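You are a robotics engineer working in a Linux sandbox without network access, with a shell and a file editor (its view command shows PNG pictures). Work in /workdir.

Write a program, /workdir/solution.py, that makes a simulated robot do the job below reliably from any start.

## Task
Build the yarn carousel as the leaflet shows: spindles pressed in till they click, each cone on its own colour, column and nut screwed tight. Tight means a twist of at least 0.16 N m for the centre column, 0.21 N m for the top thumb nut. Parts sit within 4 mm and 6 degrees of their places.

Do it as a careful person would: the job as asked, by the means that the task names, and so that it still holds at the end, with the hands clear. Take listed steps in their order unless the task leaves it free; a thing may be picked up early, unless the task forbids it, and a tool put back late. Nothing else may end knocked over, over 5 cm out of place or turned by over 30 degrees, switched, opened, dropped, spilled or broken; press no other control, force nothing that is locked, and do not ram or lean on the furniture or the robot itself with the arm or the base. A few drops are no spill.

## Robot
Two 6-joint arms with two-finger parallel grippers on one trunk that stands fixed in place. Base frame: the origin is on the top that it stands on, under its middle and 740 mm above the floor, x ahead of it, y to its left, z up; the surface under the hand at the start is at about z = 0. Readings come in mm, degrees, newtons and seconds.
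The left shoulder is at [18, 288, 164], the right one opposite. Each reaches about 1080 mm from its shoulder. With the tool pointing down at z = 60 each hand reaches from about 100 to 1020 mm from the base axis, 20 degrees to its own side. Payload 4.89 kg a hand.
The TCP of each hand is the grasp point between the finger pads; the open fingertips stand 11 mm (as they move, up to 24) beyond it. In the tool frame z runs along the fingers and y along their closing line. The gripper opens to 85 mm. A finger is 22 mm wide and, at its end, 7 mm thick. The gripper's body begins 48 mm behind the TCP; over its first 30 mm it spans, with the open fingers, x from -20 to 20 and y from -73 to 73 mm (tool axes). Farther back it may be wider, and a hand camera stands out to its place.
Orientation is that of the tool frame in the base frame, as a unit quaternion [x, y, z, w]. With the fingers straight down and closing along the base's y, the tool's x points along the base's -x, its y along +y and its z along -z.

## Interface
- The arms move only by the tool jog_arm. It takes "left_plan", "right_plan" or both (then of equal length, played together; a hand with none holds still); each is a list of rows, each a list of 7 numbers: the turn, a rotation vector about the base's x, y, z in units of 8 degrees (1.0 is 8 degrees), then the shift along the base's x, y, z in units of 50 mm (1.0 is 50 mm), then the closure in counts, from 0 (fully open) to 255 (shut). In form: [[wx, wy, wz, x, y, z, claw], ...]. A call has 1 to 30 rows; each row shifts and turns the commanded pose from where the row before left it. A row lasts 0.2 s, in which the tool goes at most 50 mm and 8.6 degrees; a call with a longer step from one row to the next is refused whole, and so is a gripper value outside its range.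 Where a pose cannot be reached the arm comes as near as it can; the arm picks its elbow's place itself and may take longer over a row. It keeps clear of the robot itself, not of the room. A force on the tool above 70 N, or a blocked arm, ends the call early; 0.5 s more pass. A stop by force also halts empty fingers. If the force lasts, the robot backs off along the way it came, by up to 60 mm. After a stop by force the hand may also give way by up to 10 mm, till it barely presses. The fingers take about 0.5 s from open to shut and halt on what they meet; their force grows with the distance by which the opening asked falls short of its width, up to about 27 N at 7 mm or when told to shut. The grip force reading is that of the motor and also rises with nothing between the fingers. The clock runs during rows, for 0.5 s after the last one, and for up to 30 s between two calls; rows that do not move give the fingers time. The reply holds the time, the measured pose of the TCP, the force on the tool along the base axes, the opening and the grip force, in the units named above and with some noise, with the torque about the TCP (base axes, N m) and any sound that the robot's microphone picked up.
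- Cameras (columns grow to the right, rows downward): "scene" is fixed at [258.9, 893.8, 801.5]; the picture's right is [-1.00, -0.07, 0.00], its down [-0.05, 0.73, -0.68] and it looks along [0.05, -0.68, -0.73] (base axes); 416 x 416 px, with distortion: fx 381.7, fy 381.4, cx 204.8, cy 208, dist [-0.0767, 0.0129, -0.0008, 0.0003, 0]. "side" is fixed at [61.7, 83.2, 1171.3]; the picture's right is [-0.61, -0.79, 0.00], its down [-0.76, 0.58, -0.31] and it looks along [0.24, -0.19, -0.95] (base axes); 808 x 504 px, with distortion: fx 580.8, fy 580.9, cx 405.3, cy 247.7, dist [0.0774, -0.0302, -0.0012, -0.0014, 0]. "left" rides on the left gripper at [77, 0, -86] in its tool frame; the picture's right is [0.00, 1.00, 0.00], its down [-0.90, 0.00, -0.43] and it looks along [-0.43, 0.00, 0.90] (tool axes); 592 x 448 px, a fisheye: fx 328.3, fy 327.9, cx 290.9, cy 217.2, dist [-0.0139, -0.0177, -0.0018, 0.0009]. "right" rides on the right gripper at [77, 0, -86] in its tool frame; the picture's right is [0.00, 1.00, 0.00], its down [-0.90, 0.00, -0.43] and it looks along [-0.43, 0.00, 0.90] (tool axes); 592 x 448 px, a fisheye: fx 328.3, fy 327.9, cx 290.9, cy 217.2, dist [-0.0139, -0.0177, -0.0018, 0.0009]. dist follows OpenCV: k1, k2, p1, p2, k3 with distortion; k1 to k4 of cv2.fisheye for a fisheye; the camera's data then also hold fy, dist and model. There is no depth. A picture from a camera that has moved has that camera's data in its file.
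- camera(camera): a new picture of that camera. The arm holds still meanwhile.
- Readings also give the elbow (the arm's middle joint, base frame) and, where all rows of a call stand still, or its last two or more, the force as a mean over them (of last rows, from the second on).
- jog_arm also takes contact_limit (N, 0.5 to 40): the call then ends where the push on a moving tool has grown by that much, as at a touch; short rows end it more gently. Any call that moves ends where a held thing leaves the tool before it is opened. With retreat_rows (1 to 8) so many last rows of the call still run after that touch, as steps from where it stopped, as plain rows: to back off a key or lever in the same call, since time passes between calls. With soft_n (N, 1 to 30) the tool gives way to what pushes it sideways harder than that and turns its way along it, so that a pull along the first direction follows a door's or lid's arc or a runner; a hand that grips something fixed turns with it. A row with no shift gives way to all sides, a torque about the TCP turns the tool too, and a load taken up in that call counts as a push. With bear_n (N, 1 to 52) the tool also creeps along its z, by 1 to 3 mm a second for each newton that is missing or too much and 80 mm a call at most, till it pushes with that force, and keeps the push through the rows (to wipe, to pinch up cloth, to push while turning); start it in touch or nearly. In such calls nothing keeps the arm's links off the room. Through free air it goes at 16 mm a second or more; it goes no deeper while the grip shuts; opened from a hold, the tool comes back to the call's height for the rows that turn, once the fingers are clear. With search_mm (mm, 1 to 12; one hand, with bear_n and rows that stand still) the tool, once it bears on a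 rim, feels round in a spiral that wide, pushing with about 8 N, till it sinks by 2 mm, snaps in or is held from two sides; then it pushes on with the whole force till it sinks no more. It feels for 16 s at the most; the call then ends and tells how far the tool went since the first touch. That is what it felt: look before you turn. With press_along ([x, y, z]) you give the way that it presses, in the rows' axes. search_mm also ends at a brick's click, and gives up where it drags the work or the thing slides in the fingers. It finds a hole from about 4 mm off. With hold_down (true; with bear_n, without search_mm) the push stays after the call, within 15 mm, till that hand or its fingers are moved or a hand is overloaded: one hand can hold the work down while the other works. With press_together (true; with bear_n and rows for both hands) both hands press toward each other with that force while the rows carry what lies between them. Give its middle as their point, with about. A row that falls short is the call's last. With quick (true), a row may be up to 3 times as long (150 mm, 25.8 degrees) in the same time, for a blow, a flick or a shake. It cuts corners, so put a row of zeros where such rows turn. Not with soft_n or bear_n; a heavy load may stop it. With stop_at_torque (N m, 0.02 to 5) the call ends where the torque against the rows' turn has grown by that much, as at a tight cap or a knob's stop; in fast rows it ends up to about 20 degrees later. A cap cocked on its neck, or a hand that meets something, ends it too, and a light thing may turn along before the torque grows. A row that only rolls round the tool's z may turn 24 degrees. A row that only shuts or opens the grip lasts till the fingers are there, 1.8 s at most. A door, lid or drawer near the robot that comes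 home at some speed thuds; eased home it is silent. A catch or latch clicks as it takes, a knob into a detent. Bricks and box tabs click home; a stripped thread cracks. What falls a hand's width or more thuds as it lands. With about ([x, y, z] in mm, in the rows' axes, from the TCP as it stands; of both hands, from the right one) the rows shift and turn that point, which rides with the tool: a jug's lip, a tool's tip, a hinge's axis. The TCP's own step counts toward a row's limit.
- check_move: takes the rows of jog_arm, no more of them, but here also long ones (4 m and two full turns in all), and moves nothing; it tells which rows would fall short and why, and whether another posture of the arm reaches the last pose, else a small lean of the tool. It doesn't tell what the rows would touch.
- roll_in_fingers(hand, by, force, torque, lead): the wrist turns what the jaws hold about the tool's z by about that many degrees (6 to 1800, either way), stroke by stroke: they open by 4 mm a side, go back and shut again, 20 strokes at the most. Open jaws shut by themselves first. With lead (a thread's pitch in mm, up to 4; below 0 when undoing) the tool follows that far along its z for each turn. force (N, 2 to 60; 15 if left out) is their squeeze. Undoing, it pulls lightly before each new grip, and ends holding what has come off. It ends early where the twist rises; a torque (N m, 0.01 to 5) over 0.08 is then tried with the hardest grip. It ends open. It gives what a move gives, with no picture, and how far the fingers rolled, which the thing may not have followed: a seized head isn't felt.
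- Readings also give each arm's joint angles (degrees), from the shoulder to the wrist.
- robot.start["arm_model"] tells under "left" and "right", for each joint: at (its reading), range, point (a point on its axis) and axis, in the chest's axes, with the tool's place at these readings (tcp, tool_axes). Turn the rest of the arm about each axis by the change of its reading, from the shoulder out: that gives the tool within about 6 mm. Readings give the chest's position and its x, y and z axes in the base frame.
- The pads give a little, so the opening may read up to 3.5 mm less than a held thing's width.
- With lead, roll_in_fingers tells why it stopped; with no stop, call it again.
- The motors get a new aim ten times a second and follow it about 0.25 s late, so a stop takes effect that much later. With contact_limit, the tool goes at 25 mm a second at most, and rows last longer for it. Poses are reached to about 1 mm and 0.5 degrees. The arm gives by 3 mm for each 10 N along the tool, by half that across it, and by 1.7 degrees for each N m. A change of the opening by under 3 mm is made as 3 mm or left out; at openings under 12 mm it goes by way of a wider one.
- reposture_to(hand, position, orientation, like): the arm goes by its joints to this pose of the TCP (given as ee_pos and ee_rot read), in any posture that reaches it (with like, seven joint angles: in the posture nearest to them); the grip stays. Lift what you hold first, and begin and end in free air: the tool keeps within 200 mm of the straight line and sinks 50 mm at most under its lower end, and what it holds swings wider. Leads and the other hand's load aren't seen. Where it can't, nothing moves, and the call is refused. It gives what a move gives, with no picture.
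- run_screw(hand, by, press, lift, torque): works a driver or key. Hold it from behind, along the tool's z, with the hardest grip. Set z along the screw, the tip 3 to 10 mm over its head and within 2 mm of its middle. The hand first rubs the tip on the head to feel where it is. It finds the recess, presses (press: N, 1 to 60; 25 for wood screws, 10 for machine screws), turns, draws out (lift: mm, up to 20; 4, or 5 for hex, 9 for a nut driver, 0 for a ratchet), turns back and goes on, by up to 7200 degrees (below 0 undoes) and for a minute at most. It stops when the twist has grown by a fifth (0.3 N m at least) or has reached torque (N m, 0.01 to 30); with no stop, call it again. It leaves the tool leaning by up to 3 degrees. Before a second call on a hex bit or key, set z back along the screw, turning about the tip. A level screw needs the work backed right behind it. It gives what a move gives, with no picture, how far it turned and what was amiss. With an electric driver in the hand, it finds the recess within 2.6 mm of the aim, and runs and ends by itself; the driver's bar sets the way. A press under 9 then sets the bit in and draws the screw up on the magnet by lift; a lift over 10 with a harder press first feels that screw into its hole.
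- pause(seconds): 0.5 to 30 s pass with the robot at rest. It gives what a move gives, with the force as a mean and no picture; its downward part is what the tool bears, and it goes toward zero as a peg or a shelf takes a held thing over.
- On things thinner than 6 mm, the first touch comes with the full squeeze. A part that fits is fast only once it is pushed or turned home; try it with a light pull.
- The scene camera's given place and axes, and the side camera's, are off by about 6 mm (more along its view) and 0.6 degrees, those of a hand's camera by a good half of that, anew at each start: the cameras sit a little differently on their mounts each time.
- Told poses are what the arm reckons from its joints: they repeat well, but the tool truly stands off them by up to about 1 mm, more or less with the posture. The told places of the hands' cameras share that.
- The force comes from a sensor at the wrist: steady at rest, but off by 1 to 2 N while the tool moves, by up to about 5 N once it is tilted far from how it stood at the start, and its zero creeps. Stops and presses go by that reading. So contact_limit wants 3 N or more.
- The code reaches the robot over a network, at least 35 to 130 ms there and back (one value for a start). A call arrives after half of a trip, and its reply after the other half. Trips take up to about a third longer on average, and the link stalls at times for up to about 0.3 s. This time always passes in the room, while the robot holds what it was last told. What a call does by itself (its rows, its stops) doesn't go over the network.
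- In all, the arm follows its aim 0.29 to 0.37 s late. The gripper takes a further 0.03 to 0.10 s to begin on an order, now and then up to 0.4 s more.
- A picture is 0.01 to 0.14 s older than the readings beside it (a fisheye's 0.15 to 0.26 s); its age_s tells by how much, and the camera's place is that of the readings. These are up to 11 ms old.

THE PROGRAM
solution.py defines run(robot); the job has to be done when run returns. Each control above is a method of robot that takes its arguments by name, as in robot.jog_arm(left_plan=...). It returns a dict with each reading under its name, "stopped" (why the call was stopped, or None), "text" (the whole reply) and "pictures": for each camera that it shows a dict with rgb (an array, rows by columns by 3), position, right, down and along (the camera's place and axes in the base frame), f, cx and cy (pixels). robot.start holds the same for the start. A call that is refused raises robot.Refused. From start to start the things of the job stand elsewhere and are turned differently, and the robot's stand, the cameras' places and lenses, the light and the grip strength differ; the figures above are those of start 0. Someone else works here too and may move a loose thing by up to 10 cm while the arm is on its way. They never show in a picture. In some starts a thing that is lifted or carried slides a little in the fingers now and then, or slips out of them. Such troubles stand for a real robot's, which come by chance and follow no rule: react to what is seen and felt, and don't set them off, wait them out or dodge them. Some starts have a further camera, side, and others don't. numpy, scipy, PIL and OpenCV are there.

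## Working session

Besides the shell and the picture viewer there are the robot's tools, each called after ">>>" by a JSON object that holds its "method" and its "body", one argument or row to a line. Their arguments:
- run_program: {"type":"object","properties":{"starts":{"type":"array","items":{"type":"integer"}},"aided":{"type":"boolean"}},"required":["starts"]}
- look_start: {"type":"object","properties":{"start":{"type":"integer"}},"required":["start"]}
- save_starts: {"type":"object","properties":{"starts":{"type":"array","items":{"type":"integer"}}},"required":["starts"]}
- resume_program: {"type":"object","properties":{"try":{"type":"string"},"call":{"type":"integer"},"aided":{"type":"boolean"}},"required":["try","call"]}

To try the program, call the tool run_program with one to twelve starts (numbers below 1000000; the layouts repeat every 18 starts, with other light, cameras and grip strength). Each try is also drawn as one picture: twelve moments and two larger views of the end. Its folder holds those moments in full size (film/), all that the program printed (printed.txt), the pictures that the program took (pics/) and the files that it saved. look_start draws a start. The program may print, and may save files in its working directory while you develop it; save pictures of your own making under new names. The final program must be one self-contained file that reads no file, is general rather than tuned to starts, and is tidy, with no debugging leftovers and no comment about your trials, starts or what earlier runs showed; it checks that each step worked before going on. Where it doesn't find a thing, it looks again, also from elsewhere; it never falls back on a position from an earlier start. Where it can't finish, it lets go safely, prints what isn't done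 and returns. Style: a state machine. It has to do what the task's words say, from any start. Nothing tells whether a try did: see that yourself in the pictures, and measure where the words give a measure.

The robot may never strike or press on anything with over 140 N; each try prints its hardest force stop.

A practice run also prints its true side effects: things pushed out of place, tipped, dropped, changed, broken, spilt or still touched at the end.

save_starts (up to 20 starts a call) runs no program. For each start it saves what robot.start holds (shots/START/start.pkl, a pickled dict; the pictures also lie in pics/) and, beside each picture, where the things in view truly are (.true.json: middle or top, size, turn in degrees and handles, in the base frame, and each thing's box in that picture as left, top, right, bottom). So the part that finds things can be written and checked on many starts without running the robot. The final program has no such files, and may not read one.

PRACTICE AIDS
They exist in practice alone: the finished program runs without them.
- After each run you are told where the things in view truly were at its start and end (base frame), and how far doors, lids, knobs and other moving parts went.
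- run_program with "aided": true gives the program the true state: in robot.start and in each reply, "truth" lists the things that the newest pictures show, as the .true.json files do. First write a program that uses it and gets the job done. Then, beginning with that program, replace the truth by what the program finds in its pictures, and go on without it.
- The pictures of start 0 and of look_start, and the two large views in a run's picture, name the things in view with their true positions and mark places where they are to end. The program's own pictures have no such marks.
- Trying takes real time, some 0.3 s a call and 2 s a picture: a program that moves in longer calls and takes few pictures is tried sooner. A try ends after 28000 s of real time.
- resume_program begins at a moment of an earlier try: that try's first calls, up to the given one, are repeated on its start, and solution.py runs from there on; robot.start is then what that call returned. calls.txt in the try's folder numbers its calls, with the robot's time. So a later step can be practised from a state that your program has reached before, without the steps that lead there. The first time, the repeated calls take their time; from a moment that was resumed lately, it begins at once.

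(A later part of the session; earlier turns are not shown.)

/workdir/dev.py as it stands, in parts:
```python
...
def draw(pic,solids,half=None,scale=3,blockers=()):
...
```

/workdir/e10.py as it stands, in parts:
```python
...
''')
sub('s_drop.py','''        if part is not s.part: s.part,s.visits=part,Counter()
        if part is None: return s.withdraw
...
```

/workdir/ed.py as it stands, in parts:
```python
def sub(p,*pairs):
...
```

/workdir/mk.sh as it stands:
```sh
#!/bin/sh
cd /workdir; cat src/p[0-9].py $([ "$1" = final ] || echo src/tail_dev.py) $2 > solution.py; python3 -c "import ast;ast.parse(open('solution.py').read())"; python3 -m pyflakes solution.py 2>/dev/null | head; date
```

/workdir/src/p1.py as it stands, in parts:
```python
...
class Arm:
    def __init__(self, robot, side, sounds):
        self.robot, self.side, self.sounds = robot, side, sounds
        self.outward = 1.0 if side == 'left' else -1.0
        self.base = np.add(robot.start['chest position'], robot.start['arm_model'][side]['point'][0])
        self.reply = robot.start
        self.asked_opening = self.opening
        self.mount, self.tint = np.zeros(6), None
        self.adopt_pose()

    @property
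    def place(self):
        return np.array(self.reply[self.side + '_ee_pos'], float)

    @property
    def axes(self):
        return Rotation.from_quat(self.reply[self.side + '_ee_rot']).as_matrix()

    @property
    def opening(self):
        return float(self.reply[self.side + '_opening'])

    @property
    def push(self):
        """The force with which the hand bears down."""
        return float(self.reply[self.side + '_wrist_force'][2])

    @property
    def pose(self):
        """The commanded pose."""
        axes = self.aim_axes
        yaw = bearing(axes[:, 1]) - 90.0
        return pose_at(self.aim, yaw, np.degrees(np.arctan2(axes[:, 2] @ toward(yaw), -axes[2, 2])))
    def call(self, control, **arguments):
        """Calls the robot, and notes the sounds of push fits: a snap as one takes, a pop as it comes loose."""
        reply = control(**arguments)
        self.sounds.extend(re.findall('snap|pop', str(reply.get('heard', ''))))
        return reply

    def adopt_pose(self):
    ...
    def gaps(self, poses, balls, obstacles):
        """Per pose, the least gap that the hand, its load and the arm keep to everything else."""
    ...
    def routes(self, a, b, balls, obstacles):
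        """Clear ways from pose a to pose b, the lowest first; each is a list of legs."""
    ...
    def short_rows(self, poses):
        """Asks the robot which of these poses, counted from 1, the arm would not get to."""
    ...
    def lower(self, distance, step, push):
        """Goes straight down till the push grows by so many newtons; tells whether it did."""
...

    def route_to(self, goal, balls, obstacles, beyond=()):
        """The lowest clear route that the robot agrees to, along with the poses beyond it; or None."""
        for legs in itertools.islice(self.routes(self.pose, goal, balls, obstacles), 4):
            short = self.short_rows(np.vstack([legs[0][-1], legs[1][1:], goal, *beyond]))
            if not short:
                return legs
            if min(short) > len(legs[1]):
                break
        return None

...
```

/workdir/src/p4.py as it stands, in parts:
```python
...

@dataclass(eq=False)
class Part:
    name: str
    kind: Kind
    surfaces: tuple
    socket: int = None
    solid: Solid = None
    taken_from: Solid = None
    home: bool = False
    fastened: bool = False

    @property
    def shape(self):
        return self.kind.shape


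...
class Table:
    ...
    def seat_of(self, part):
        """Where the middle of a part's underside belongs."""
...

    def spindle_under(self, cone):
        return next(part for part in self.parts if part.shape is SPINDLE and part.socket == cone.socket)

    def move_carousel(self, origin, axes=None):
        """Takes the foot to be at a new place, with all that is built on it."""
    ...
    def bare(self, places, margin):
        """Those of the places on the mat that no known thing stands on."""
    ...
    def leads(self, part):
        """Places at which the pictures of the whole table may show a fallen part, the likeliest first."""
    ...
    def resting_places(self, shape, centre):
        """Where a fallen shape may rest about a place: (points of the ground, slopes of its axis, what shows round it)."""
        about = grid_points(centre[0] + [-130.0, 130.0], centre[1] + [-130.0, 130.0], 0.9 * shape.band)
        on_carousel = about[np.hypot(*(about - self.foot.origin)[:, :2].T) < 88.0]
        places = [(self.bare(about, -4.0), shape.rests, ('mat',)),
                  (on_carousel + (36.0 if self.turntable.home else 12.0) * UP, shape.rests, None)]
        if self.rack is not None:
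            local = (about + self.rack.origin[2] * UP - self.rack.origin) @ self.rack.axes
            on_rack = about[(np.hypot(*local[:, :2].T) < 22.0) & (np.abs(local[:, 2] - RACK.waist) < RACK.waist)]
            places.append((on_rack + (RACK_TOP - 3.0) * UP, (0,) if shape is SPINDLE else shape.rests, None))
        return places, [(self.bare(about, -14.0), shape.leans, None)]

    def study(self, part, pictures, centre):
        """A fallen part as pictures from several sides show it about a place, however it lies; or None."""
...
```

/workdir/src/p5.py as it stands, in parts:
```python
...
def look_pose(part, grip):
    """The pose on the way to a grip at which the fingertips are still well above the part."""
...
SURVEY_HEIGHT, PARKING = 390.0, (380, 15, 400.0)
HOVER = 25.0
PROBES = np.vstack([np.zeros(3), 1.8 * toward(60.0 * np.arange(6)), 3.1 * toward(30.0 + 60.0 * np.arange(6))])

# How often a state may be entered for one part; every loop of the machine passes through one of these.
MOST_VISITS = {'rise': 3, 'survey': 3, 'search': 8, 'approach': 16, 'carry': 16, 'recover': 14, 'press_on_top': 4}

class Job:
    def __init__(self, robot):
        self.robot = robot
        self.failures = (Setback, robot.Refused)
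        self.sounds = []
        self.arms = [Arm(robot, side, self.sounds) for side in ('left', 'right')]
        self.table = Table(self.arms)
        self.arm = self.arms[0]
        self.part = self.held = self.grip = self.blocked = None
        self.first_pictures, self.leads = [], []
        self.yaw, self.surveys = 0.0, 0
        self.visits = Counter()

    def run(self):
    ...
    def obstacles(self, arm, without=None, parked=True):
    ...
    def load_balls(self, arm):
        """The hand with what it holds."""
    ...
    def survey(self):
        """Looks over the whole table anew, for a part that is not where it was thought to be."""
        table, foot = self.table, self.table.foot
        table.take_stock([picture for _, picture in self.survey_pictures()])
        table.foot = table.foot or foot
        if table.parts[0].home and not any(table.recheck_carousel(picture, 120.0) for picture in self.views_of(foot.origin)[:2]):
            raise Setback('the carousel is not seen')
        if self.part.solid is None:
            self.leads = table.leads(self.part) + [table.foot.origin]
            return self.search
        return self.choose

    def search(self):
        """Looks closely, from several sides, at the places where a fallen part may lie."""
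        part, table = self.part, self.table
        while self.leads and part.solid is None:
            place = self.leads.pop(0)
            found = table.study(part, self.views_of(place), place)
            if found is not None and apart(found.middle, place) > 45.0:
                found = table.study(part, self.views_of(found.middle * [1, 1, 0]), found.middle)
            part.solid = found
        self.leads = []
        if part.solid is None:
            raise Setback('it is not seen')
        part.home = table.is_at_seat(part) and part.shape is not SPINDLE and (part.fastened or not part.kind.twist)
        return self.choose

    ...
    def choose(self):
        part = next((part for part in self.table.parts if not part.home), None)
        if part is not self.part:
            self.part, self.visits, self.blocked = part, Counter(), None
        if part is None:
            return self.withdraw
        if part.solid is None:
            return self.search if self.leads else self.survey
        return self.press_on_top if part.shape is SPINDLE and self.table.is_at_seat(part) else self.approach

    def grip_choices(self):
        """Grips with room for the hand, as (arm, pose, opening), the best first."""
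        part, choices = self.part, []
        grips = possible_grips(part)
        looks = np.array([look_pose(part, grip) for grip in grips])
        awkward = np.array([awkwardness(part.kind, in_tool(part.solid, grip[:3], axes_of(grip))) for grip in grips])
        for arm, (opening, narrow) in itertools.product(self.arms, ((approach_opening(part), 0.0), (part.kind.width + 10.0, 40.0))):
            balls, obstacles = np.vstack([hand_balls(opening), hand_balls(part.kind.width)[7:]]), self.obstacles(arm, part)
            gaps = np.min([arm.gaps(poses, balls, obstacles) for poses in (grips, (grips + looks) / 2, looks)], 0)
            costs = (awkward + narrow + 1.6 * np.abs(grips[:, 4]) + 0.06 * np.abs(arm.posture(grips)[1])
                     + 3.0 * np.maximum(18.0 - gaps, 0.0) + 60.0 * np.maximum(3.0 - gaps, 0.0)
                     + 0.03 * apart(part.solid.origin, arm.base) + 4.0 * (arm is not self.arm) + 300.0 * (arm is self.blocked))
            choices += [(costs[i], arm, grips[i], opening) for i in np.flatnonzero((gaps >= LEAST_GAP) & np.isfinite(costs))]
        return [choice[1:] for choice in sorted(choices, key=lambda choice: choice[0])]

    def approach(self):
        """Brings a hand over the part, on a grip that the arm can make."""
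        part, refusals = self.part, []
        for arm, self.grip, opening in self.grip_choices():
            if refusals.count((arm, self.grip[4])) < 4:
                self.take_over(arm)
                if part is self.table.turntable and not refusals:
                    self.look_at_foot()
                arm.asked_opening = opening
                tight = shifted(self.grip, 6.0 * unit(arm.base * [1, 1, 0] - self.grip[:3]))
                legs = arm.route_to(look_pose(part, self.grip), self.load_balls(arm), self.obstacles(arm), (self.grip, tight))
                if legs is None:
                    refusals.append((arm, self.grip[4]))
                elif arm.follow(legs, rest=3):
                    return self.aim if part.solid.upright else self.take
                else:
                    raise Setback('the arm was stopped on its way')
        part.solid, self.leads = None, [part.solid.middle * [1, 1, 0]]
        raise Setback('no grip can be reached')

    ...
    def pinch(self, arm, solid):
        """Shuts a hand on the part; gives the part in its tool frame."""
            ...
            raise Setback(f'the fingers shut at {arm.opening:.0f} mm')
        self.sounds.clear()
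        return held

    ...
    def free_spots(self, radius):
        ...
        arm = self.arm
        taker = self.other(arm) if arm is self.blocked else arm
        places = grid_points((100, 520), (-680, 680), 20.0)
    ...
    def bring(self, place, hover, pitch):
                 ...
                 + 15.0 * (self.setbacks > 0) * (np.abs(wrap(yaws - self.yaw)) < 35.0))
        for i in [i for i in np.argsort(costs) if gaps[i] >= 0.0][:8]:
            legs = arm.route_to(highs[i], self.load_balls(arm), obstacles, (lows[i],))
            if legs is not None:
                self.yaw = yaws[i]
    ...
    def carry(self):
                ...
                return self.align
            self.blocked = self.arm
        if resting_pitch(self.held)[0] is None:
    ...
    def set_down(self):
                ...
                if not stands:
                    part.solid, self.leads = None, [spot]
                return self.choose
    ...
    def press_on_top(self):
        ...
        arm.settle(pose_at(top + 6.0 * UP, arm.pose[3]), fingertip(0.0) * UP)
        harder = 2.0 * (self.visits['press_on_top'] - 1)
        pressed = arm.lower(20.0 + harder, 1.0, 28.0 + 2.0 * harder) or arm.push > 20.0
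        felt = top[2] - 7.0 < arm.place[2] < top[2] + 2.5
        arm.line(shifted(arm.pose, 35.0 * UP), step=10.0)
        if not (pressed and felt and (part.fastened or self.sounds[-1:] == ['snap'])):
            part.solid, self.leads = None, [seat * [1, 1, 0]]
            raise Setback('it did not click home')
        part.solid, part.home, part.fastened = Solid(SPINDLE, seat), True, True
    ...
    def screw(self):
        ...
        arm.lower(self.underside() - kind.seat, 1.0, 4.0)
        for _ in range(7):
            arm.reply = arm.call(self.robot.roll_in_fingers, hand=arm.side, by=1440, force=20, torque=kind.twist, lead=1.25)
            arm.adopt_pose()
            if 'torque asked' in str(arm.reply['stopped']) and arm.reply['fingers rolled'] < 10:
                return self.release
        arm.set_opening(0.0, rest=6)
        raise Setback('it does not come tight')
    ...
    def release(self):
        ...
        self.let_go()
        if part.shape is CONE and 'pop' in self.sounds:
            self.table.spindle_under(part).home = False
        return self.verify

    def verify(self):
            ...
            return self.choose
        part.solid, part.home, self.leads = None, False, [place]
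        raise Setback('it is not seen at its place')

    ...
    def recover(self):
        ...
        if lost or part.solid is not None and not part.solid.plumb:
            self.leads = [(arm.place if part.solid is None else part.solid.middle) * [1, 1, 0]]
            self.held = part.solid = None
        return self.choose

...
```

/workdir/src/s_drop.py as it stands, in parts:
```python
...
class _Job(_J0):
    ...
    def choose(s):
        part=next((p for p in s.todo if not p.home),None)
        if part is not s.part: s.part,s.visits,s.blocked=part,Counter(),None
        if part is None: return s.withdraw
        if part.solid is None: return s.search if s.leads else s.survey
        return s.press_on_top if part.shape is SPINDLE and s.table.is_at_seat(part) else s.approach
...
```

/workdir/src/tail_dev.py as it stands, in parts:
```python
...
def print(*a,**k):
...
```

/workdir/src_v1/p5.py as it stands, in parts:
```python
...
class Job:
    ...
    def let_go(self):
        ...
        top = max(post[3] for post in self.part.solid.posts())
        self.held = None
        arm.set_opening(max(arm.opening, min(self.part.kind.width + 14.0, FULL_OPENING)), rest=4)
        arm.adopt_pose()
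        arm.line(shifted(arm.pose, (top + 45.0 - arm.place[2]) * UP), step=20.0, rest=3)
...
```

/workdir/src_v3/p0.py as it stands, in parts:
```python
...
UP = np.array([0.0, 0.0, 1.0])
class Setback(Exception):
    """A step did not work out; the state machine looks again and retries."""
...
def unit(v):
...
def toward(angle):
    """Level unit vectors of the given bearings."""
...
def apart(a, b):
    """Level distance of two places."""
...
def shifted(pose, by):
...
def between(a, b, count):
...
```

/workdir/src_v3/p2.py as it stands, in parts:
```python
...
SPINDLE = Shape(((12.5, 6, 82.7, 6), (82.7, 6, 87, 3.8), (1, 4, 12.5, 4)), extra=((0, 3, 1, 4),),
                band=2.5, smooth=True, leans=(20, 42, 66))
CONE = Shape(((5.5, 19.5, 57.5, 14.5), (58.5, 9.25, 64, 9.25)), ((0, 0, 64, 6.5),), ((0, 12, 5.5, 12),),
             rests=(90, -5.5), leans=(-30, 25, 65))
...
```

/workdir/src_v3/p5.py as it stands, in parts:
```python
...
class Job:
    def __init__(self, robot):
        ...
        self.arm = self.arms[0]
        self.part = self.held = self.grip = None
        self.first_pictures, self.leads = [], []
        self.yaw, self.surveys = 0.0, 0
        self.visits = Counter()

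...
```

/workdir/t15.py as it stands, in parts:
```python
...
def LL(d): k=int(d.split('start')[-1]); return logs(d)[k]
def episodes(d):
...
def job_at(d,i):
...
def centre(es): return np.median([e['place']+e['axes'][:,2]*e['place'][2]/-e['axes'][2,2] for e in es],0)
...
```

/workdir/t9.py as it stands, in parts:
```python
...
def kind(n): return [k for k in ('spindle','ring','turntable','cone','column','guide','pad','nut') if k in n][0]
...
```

```bash
cd /workdir && cat ed.py st.py tv.sh t17.py t15.py; cat dev.py; ls runs
```

```text
def sub(p,*pairs):
    p='/workdir/src/'+p; s=open(p).read()
    for a,b in zip(pairs[::2],pairs[1::2]):
        assert s.count(a)==1,(s.count(a),a)
        s=s.replace(a,b)
    open(p,'w').write(s)
def cut(p,a,b,new):
    p='/workdir/src/'+p; s=open(p).read()
    assert s.count(a)==1,(s.count(a),a)
    i=s.index(a); j=len(s) if b is None else s.index(b,i+1)
    open(p,'w').write(s[:i]+new+s[j:])
import sys,glob,re
for d in sorted(glob.glob('/workdir/runs/'+sys.argv[1]+'*')):
    T=open(d+'/trace.txt').read().split('\n'); st='';ev=[];ns=0;nt=0;cnt={}
    for l in T:
        m=re.match(r'(\d+) (\w+) (.*?) ?(left|right) \[(.*)\]',l)
        if m:
            st=m; cnt[m[2]]=cnt.get(m[2],0)+1
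            if m[2] in('offer','give_up','survey','search'): ev.append(f'{m[1]}:{m[2]}({m[3][:14]})')
        if 'first touch' in l and 'pad' not in st[3] and 'nut' not in st[3]: ev.append('s:'+st[3].split()[-1][:4]+re.search(r'touch: (\[.*?\])',l)[1].replace(' ',''))
        if 'left the tool' in l: ev.append('LEFT@%s %s %s'%(l.split()[0],st[2],re.search(r'\[.*?\]',l)[0]))
        if 'thud' in l or 'crack' in l or 'pop' in l: ev.append('HEARD@%s %s'%(l.split()[0],l[l.index('heard'):][:30]))
        if l.startswith('!!'): ev.append('\n   '+l[:90]+'@'+st[1])
        if 'DROP' in l: ev.append('\n  '+' '.join(l.split()))
        if 'found' in l: ev.append(re.sub(r'\s+|array',' ',l))
    print(d.split('/')[-1],'aims',cnt.get('aim'),'sd',cnt.get('set_down'),'top',cnt.get('press_on_top'),' '.join(ev))
#!/bin/bash
# tv.sh run from to
awk -v a=$2 -v b=$3 '{n=($1~/^[0-9]+$/)?$1:n; if(n>=a&&n<=b)print}' /workdir/runs/$1/trace.txt | grep -v " choose \|^   pic" | sed -e 's/stopped in row.*as much as was asked.*/CONTACT/' -e 's/stopped in row [0-9]* ([a-z]* hand)//' -e 's/the [a-z]* tool went since the first touch/went/' -e 's/  */ /g' | cut -c1-${4:-170}
from t15 import *
d='runs/031_start60'; L=LL(d)
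ep=episodes(d)[0]; J=job_at(d,ep[0]); p=J.part; pics=[PP(L[i]) for i in ep]
p.solid=J.table.study(p,pics,centre([L[i] for i in ep]))
cv2.imwrite('v/a.png',np.hstack([draw(q,[p.solid],110,2) for q in pics[:3]]))
from t12 import *
from t9 import NAME,kind
import functools,sys,time
from multiprocessing import Pool
@functools.lru_cache(4)
def LL(d): k=int(d.split('start')[-1]); return logs(d)[k]
def episodes(d):
    L=LL(d); out=[];cur=[]
    for i,e in enumerate(L):
        if e['tag']=='search':
            if cur and (len(cur)>=5 or L[cur[-1]]['part']!=e['part']): out.append(cur);cur=[]
            cur.append(i)
        elif cur: out.append(cur);cur=[]
    return out+([cur] if cur else [])
@functools.lru_cache(4)
def stock(d):
    L=LL(d); pics=[PP(e) for e in L if e['tag']=='first_survey']; T=S.Table([]); T.easel=S.find_easel(pics)
    r=S.seek(S.RACK,('wood',),pics,S.grid_points(*S.TABLE,8.,13.),S.toward(np.arange(0,180,3.)))
    return T.easel,S.Solid(S.RACK,r[0][1].origin-8*S.UP,r[0][1].axes)
def job_at(d,i):
    L=LL(d); J=job_of(L[i],L); J.table.easel,J.table.rack=stock(d); J.part=[p for p in J.table.parts if p.name==L[i]['part']][0]
    tk=[e for e in L[:i] if e['tag'] in('aim','take') and e['part']==J.part.name and e['parts'][J.part.name][1]]
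    if tk: J.part.taken_from=S.Solid(J.part.shape,*tk[-1]['parts'][J.part.name][1])
    return J
def centre(es): return np.median([e['place']+e['axes'][:,2]*e['place'][2]/-e['axes'][2,2] for e in es],0)
def one(a):
    d,ep=a; L=LL(d); J=job_at(d,ep[0]); p=J.part; es=[L[i] for i in ep]; c=centre(es); t0=time.process_time()
    f=J.table.study(p,[PP(e) for e in es],c)
    ts=[t for e in es for t in tr(e,NAME[kind(p.name)]) if S.apart(t['centre'],c)<190 and all(S.apart(t['centre'],q.solid.origin)>6 for q in J.table.parts if q.solid is not None and q.shape is p.shape and q is not p)]
    t=min(ts,key=lambda t:S.apart(t['centre'],c)) if ts else None
    s='None' if f is None else f"{f.point([0,0,p.shape.height/2])} tilt {np.degrees(np.arccos(np.clip(f.axis[2],-1,1))):.0f} b {S.bearing(f.axis):.0f}"
    return f"{d[-11:]} {ep[0]} {p.name[:14]:14} {s} | {None if t is None else (t['centre'],t['tilt'])} {getattr(J.table,'dbg','')} {time.process_time()-t0:.0f}s"
if __name__=='__main__':
    jobs=[]
    for d in sorted(sum([glob.glob('runs/'+a+'*') for a in sys.argv[1:]],[])):
        last=None
        for ep in episodes(d):
            e=LL(d)[ep[0]]; key=(e['part'],*np.round(centre([LL(d)[i] for i in ep])[:2]/25))
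            if key!=last and len(ep)>=3 and os.environ.get('F','') in e['part']: jobs.append((d,ep))
            last=key
    with Pool(os.cpu_count()) as P:
        for r in P.imap(one,jobs): print(r,flush=True)
import os,glob,pickle,cv2,numpy as np,types
def build(parts=None):
    parts=parts or sorted(glob.glob('/workdir/src/p[0-9].py'))
    return ''.join(open(p).read() for p in parts)
import sys
S=types.ModuleType('S'); sys.modules['S']=S; exec(compile(build(),'S','exec'),S.__dict__)
from data import logs
from mont import mont
def P(e,mount=None): return S.Picture(e['pic'],np.zeros(6) if mount is None else mount,e['place'],e['axes'],e['opening'])
def tr(e,name): return [t for t in e['truth'] if name in t['name']]
def draw(pic,solids,half=None,scale=3,blockers=()):
    im=cv2.resize(np.clip(pic.rgb[:,:,::-1]*130/np.percentile(pic.rgb,70),0,255).astype(np.uint8),None,fx=scale,fy=scale,interpolation=cv2.INTER_CUBIC)
    for s in solids:
        p,_=s.edges(pic.eye); ok=pic.shows(p,blockers)
        for (u,v),o in zip((pic.project(p)+.5)*scale-.5,ok):
            if abs(u)<1e4 and abs(v)<1e4: cv2.circle(im,(int(round(u*16)),int(round(v*16))),16,(0,0,255) if o else (255,128,0),-1,cv2.LINE_AA,4)
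    if half:
        c=((pic.project(solids[0].point([0,0,solids[0].shape.height/2]))+.5)*scale).astype(int); h=half*scale
        im=cv2.copyMakeBorder(im,h,h,h,h,0)[max(c[1],0):c[1]+2*h,max(c[0],0):c[0]+2*h]
    return im
002_start0
003_start0
004_start0
005_start0
006_start0
007_start0
008_start0
009_start0
010_start0
011_start0
012_start0
013_start0
014_start0
015_start0
016_start0
017_start0
018_start18
018_start19
018_start20
018_start21
018_start22
018_start23
019_start24
019_start25
020_start24
020_start25
020_start26
021_start27
021_start28
021_start29
021_start30
021_start31
021_start32
021_start33
021_start34
021_start35
021_start36
021_start37
021_start38
022_start39
022_start40
022_start41
022_start42
022_start43
022_start44
022_start45
022_start46
023_start47
023_start48
023_start49
023_start50
023_start51
023_start52
023_start53
023_start54
023_start55
023_start56
023_start57
023_start58
024_start48
025_start48
026_start48
027_start48
028_start48
029_start48
030_start50
031_start48
031_start58
031_start59
031_start60
031_start61
031_start62
```

```bash
cd /workdir && cp -r src src_v4 && cat > e12.py <<'EOF'
from ed import *
import re
# sounds go to a listener
sub('p1.py',
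"""    def __init__(self, robot, side, sounds):
        self.robot, self.side, self.sounds = robot, side, sounds
""","""    def __init__(self, robot, side, listener):
        self.robot, self.side, self.listener = robot, side, listener
""",
"""        \"\"\"Calls the robot, and notes the sounds of push fits: a snap as one takes, a pop as it comes loose.\"\"\"
        reply = control(**arguments)
        self.sounds.extend(re.findall('snap|pop', str(reply.get('heard', ''))))
        return reply
""","""        \"\"\"Calls the robot, and passes on the sounds of push fits with the place of the hand.\"\"\"
        reply = control(**arguments)
        for sound in re.findall('snap|pop', str(reply.get('heard', ''))):
            self.listener(sound, self.place)
        return reply
""",
"""    def route_to(self, goal, balls, obstacles, beyond=()):
        \"\"\"The lowest clear route that the robot agrees to, along with the poses beyond it; or None.\"\"\"
        for legs in itertools.islice(self.routes(self.pose, goal, balls, obstacles), 4):
            short = self.short_rows(np.vstack([legs[0][-1], legs[1][1:], goal, *beyond]))
""","""    def route_to(self, goal, balls, obstacles, beyond=(), leeway=0.0):
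        \"\"\"The lowest clear route that the robot agrees to, and to the poses beyond it with some leeway; or None.\"\"\"
        beyond = [shifted(pose, leeway * side) for pose in beyond for side in toward(90.0 * np.arange(4))]
        for legs in itertools.islice(self.routes(self.pose, goal, balls, obstacles), 4):
            short = self.short_rows(np.vstack([legs[0][-1], legs[1][1:], goal, *beyond]))
""")
sub('p4.py',
"""@dataclass(eq=False)
class Part:
    name: str
""","""@dataclass(eq=False)
class Part:
    \"\"\"A part and what is known of it.

    solid, taken_from: where it is, if that is known, and where it was last picked up
    leads: places at which to look for it, once it is lost
    home, fastened: whether it is done with, and whether it has clicked in or come tight
    blocked: an arm that does not get to its seat
    visits: how often each state has been entered for it
    \"\"\"
    name: str
""",
"""    fastened: bool = False

""","""    fastened: bool = False
    leads: list = field(default_factory=list)
    blocked: Arm = None
    visits: Counter = field(default_factory=Counter)

""",
"""    @property
    def shape(self):
        return self.kind.shape

""","""    @property
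    def shape(self):
        return self.kind.shape

    def lose(self, place):
        \"\"\"Forgets where it is, but for a place at which to look first.\"\"\"
        self.solid, self.home, self.leads = None, False, [place * [1, 1, 0]]

""",
"""    def spindle_under(self, cone):
        return next(part for part in self.parts if part.shape is SPINDLE and part.socket == cone.socket)

""","""    def spindle_nearest(self, place):
        spindles = [part for part in self.parts if part.shape is SPINDLE]
        return min(spindles, key=lambda part: apart(self.seat_of(part), place))

""",
"""        places = [(self.bare(about, -4.0), shape.rests, ('mat',)),
                  (on_carousel + (36.0 if self.turntable.home else 12.0) * UP, shape.rests, None)]
""","""        on_carousel[:, 2] = 36.0 if self.turntable.home else 12.0
        places = [(self.bare(about, -4.0), shape.rests, ('mat',)), (on_carousel, shape.rests, None)]
""",
"""        return places, [(self.bare(about, -14.0), shape.leans, None)]
""","""        return places, [(self.bare(about, -14.0), shape.leans, None), (on_carousel, shape.leans, None)]
""")
sub('p5.py',
"'press_on_top': 4}","'press_on_top': 5}",
"""        self.sounds = []
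        self.arms = [Arm(robot, side, self.sounds) for side in ('left', 'right')]
""","""        self.arms = [Arm(robot, side, self.hear) for side in ('left', 'right')]
""",
"""        self.part = self.held = self.grip = self.blocked = None
        self.first_pictures, self.leads = [], []
        self.yaw, self.surveys = 0.0, 0
        self.visits = Counter()
""","""        self.part = self.held = self.grip = None
        self.first_pictures, self.first_visits = [], Counter()
        self.yaw, self.surveys = 0.0, 0
""",
"""    @property
    def setbacks(self):
        return self.visits['recover']
""","""    @property
    def visits(self):
        return self.first_visits if self.part is None else self.part.visits

    @property
    def setbacks(self):
        return self.visits['recover']

    def hear(self, sound, place):
        \"\"\"A snap tells that the spindle by the hand has clicked in, and a pop that it has come loose.\"\"\"
        if self.table.turntable.home:
            spindle = self.table.spindle_nearest(place)
            spindle.fastened = sound == 'snap'
            spindle.home = spindle.home and spindle.fastened
""",
"            self.leads = table.leads(self.part) + [table.foot.origin]","            self.part.leads = table.leads(self.part) + [table.foot.origin]",
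"""        while self.leads and part.solid is None:
            place = self.leads.pop(0)
""","""        while part.leads and part.solid is None:
            place = part.leads.pop(0)
""",
"""        self.leads = []
        if part.solid is None:
""","""        part.leads = []
        if part.solid is None:
""",
"""        part = next((part for part in self.table.parts if not part.home), None)
        if part is not self.part:
            self.part, self.visits, self.blocked = part, Counter(), None
""","""        part = self.part = next((part for part in self.table.parts if not part.home), None)
""",
"self.search if self.leads else self.survey","self.search if part.leads else self.survey",
"300.0 * (arm is self.blocked)","300.0 * (arm is part.blocked)",
"""                tight = shifted(self.grip, 6.0 * unit(arm.base * [1, 1, 0] - self.grip[:3]))
                legs = arm.route_to(look_pose(part, self.grip), self.load_balls(arm), self.obstacles(arm), (self.grip, tight))
""","""                legs = arm.route_to(look_pose(part, self.grip), self.load_balls(arm), self.obstacles(arm), [self.grip], LEEWAY)
""",
"""        part.solid, self.leads = None, [part.solid.middle * [1, 1, 0]]
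        raise Setback('no grip""","""        part.lose(part.solid.middle)
        raise Setback('no grip""",
"""        self.sounds.clear()
""","",
"if arm is self.blocked else arm","if arm is self.part.blocked else arm",
"""        for i in [i for i in np.argsort(costs) if gaps[i] >= 0.0][:8]:
            legs = arm.route_to(highs[i], self.load_balls(arm), obstacles, (lows[i],))
""","""        for leeway, i in itertools.product((LEEWAY, 0.0), [i for i in np.argsort(costs) if gaps[i] >= 0.0][:8]):
            legs = arm.route_to(highs[i], self.load_balls(arm), obstacles, between(highs[i], lows[i], 4), leeway)
""",
"self.blocked = self.arm","self.part.blocked = self.arm",
"                    part.solid, self.leads = None, [spot]","                    part.lose(spot)",
"""        harder = 2.0 * (self.visits['press_on_top'] - 1)
        pressed = arm.lower(20.0 + harder, 1.0, 28.0 + 2.0 * harder) or arm.push > 20.0
""","""        harder = 1.5 * (self.visits['press_on_top'] - 1)
        pressed = arm.lower(20.0 + harder, 1.0, 28.0 + 2.0 * harder) or arm.push > 20.0
""",
"""        if not (pressed and felt and (part.fastened or self.sounds[-1:] == ['snap'])):
            part.solid, self.leads = None, [seat * [1, 1, 0]]
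""","""        if not (pressed and felt and (part.fastened or self.visits['press_on_top'] > 2)):
            part.lose(seat)
""",
"""        for _ in range(7):
            arm.reply = arm.call(self.robot.roll_in_fingers, hand=arm.side, by=1440, force=20, torque=kind.twist, lead=1.25)
            arm.adopt_pose()
            if 'torque asked' in str(arm.reply['stopped']) and arm.reply['fingers rolled'] < 10:
                return self.release
""","""        stops = 0
        for torque in [kind.twist] * 5 + [0.82 * kind.twist] * 3:
            arm.reply = arm.call(self.robot.roll_in_fingers, hand=arm.side, by=1440, force=20, torque=torque, lead=1.25)
            arm.adopt_pose()
            stops = stops + 1 if 'torque asked' in str(arm.reply['stopped']) else 0
            if stops >= (1 if arm.reply['fingers rolled'] < 10 else 3):
                return self.release
""",
"""        if part.shape is CONE and 'pop' in self.sounds:
            self.table.spindle_under(part).home = False
""","",
"        part.solid, part.home, self.leads = None, False, [place]\n","        part.lose(place)\n",
"""            self.leads = [(arm.place if part.solid is None else part.solid.middle) * [1, 1, 0]]
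            self.held = part.solid = None
""","""            self.held = None
            part.lose(arm.place if part.solid is None else part.solid.middle)
""",
"HOVER = 25.0\n","HOVER, LEEWAY = 25.0, 6.0\n")
sub('s_drop.py',
"""        part=next((p for p in s.todo if not p.home),None)
        if part is not s.part: s.part,s.visits,s.blocked=part,Counter(),None
""","""        part=s.part=next((p for p in s.todo if not p.home),None)
""","s.search if s.leads else","s.search if part.leads else")
EOF
python3 e12.py && ./mk.sh && grep -n "self.leads\|self.sounds\|self.blocked" src/*.py; cat t12.py; grep -h "rolled" runs/031_start61/trace.txt | cut -c1-260
```

```text
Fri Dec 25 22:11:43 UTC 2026
src/p4.py:71:        self.solid, self.home, self.leads = None, False, [place * [1, 1, 0]]
from t5 import *
import re
class FR:
    class Refused(Exception): pass
    def __init__(s): s.start=pickle.load(open(sorted(glob.glob('shots/*/start.pkl'))[0],'rb'))
def job_of(e,L):
    J=S.Job(FR()); T=J.table
    for p in T.parts:
        h,v=e['parts'][p.name]; p.home=h
        if v: p.solid=S.Solid(p.shape,*v)
    T.foot=S.Solid(S.FOOT,e['foot']); return J
if __name__=='__main__':
  for d in sorted(glob.glob('runs/021_start*')):
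    k=int(d.split('start')[-1]); L=logs(d)[k]
    if k in(27,37): continue
    pics=[PP(e) for e in L if e['tag']=='first_survey']
    T0=S.Table(S.Job(FR()).arms); T0.easel=S.find_easel(pics)
    seen=set(); out=[]
    for e in L:
        if e['tag']=='aim' and e['part'] not in seen:
            seen.add(e['part']); pitch=np.degrees(np.arccos(-e['axes'][2,2]))
            if pitch>8:
                J=job_of(e,L); J.table.easel=T0.easel; p=J.part=[p for p in J.table.parts if p.name==e['part']][0]
                balls=np.vstack([S.hand_balls(S.approach_opening(p)),S.hand_balls(p.kind.width)[7:]])
                grips=np.array([S.grip_pose(p,y,0.) for y in np.arange(0,360,15.)]); looks=np.array([S.look_pose(p,g) for g in grips])
                g=[np.min([a.gaps(q,balls,J.obstacles(a,p)) for q in (grips,(grips+looks)/2,looks)],0).max() for a in J.arms]
                out.append(f"{p.name[:10]} {p.solid.origin[:2].round()} p{pitch:.0f} gap{np.round(g)}")
    print(k,'; '.join(out))
      493 left 961.4 [241.8, 76.0, 143.7] F [0.0, -0.5, 0.5] op 41.4 [1440, 20, 0.3, 1.25] fingers rolled: 1050.0 / strokes: 7
      494 left 1006.5 [241.5, 76.6, 143.1] F [0.5, -1.0, 0.1] op 41.4 [1440, 20, 0.3, 1.25] fingers rolled: 388.0 / strokes: 5 / stopped: the twist at the wrist rose to the torque asked for
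      495 left 1018.4 [241.6, 76.5, 143.3] F [0.0, -1.2, 0.3] op 41.4 [1440, 20, 0.3, 1.25] fingers rolled: 0.0 / strokes: 2 / stopped: the twist at the wrist rose to the torque asked for
      557 right 1196.6 [242.0, 77.2, 202.0] F [-1.0, 0.1, -0.2] op 47.7 [1440, 20, 0.32, 1.25] fingers rolled: 1050.0 / strokes: 7
      558 right 1259.5 [242.1, 76.9, 200.2] F [-0.3, 0.5, -0.5] op 47.7 [1440, 20, 0.32, 1.25] fingers rolled: 900.0 / strokes: 6
      559 right 1307.6 [242.0, 76.8, 199.4] F [-0.4, -0.1, -0.1] op 47.7 [1440, 20, 0.32, 1.25] fingers rolled: 247.0 / strokes: 5 / stopped: the twist at the wrist rose to the torque asked for
      560 right 1325.1 [240.7, 76.4, 199.3] F [-0.7, 0.1, -0.2] op 48.1 [1440, 20, 0.32, 1.25] fingers rolled: 60.0 / strokes: 2 / stopped: the twist at the wrist rose to the torque asked for
      561 right 1341.5 [241.4, 76.6, 199.3] F [-1.0, 0.3, -0.5] op 47.7 [1440, 20, 0.32, 1.25] fingers rolled: 64.0 / strokes: 2 / stopped: the twist at the wrist rose to the torque asked for
      562 right 1358.9 [241.2, 76.7, 199.3] F [-0.9, 0.4, -0.7] op 46.6 [1440, 20, 0.32, 1.25] fingers rolled: 60.0 / strokes: 2 / stopped: the twist at the wrist rose to the torque asked for
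      563 right 1376.8 [241.0, 76.6, 199.1] F [-0.1, -0.1, -0.4] op 48.1 [1440, 20, 0.32, 1.25] fingers rolled: 60.0 / strokes: 2 / stopped: the twist at the wrist rose to the torque asked for
      568 right 1398.5 [241.0, 76.6, 199.5] F [-1.0, 0.1, -0.1] op 47.7 [1440, 20, 0.32, 1.25] fingers rolled: 49.0 / strokes: 2 / stopped: the twist at the wrist rose to the torque asked for
      569 right 1416.2 [239.4, 76.3, 199.4] F [-0.8, 0.2, -0.1] op 46.6 [1440, 20, 0.32, 1.25] fingers rolled: 53.0 / strokes: 2 / stopped: the twist at the wrist rose to the torque asked for
      570 right 1456.2 [241.8, 76.8, 198.6] F [-1.1, 0.1, -1.0] op 47.4 [1440, 20, 0.32, 1.25] fingers rolled: 171.0 / strokes: 5 / stopped: the twist at the wrist rose to the torque asked for
      571 right 1468.1 [241.7, 76.7, 198.7] F [-0.3, 0.2, -0.8] op 47.4 [1440, 20, 0.32, 1.25] fingers rolled: 0.0 / strokes: 2 / stopped: the twist at the wrist rose to the torque asked for
```

```bash
cd /workdir && cat > t17.py <<'EOF'
from t15 import *
d='runs/031_start60'; L=LL(d)
rows=[]
for ep in episodes(d)[:2]:
    J=job_at(d,ep[0]); p=J.part; pics=[PP(L[i]) for i in ep]; t=time.time()
    p.solid=J.table.study(p,pics,centre([L[i] for i in ep])); print(ep,p.solid.origin,p.solid.axis,time.time()-t,[ (t['centre'],t['tilt']) for t in tr(L[ep[0]],'cone') if t['tilt']>5])
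    rows.append(np.hstack([draw(q,[p.solid],110,2) for q in pics[:3]]))
    print([(a.side,g,o) for a,g,o in J.grip_choices()[:3]])
cv2.imwrite('v/a.png',np.vstack(rows))
EOF
python3 t17.py
```

```text
[59, 60, 61, 62, 63] [226.1  49.2  73.1] [-0.9  0.  -0.4] 8.346668720245361 [([194.0, 50.0, 59.0], 114)]
[('left', array([214. ,  49.4,  79.3, 359.3, -15. ]), 55.3), ('right', array([214. ,  49.4,  79.3, 359.3, -15. ]), 55.3), ('left', array([211.9,  49.4,  78.5, 359.3,  -7.5]), 55.3)]
[64, 65, 66, 67, 68] [226.4  49.3  73.2] [-0.9  0.  -0.4] 7.868752717971802 [([194.0, 50.0, 59.0], 114)]
[('left', array([214.2,  49.5,  79.4, 359.4, -15. ]), 55.3), ('right', array([214.2,  49.5,  79.4, 359.4, -15. ]), 55.3), ('left', array([212.1,  49.5,  78.6, 359.4,  -7.5]), 55.3)]
```

View /workdir/v/a.png

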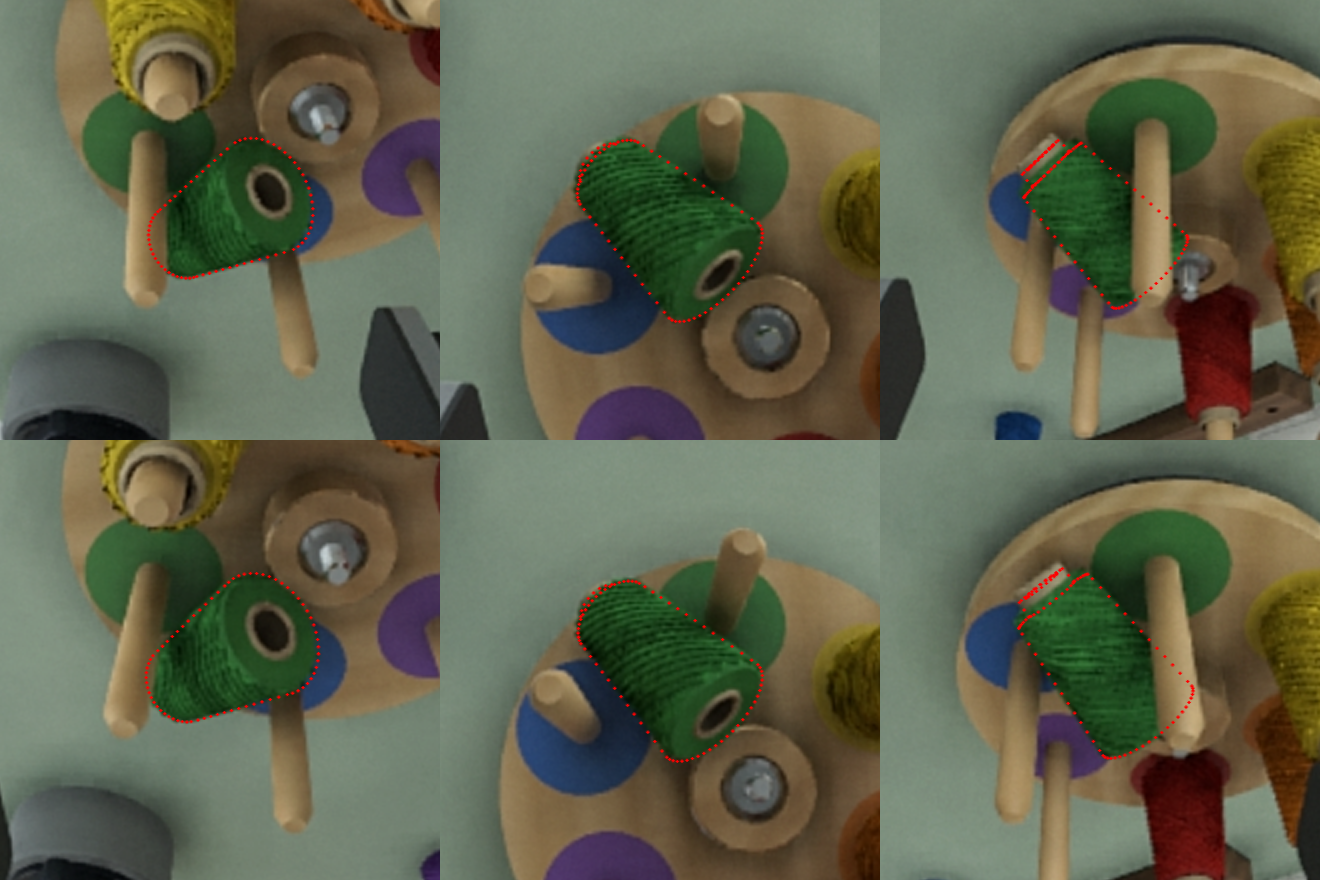

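```bash
cd /workdir && ./mk.sh dev src/s_drop.py
```

```text
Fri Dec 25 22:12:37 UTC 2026
```

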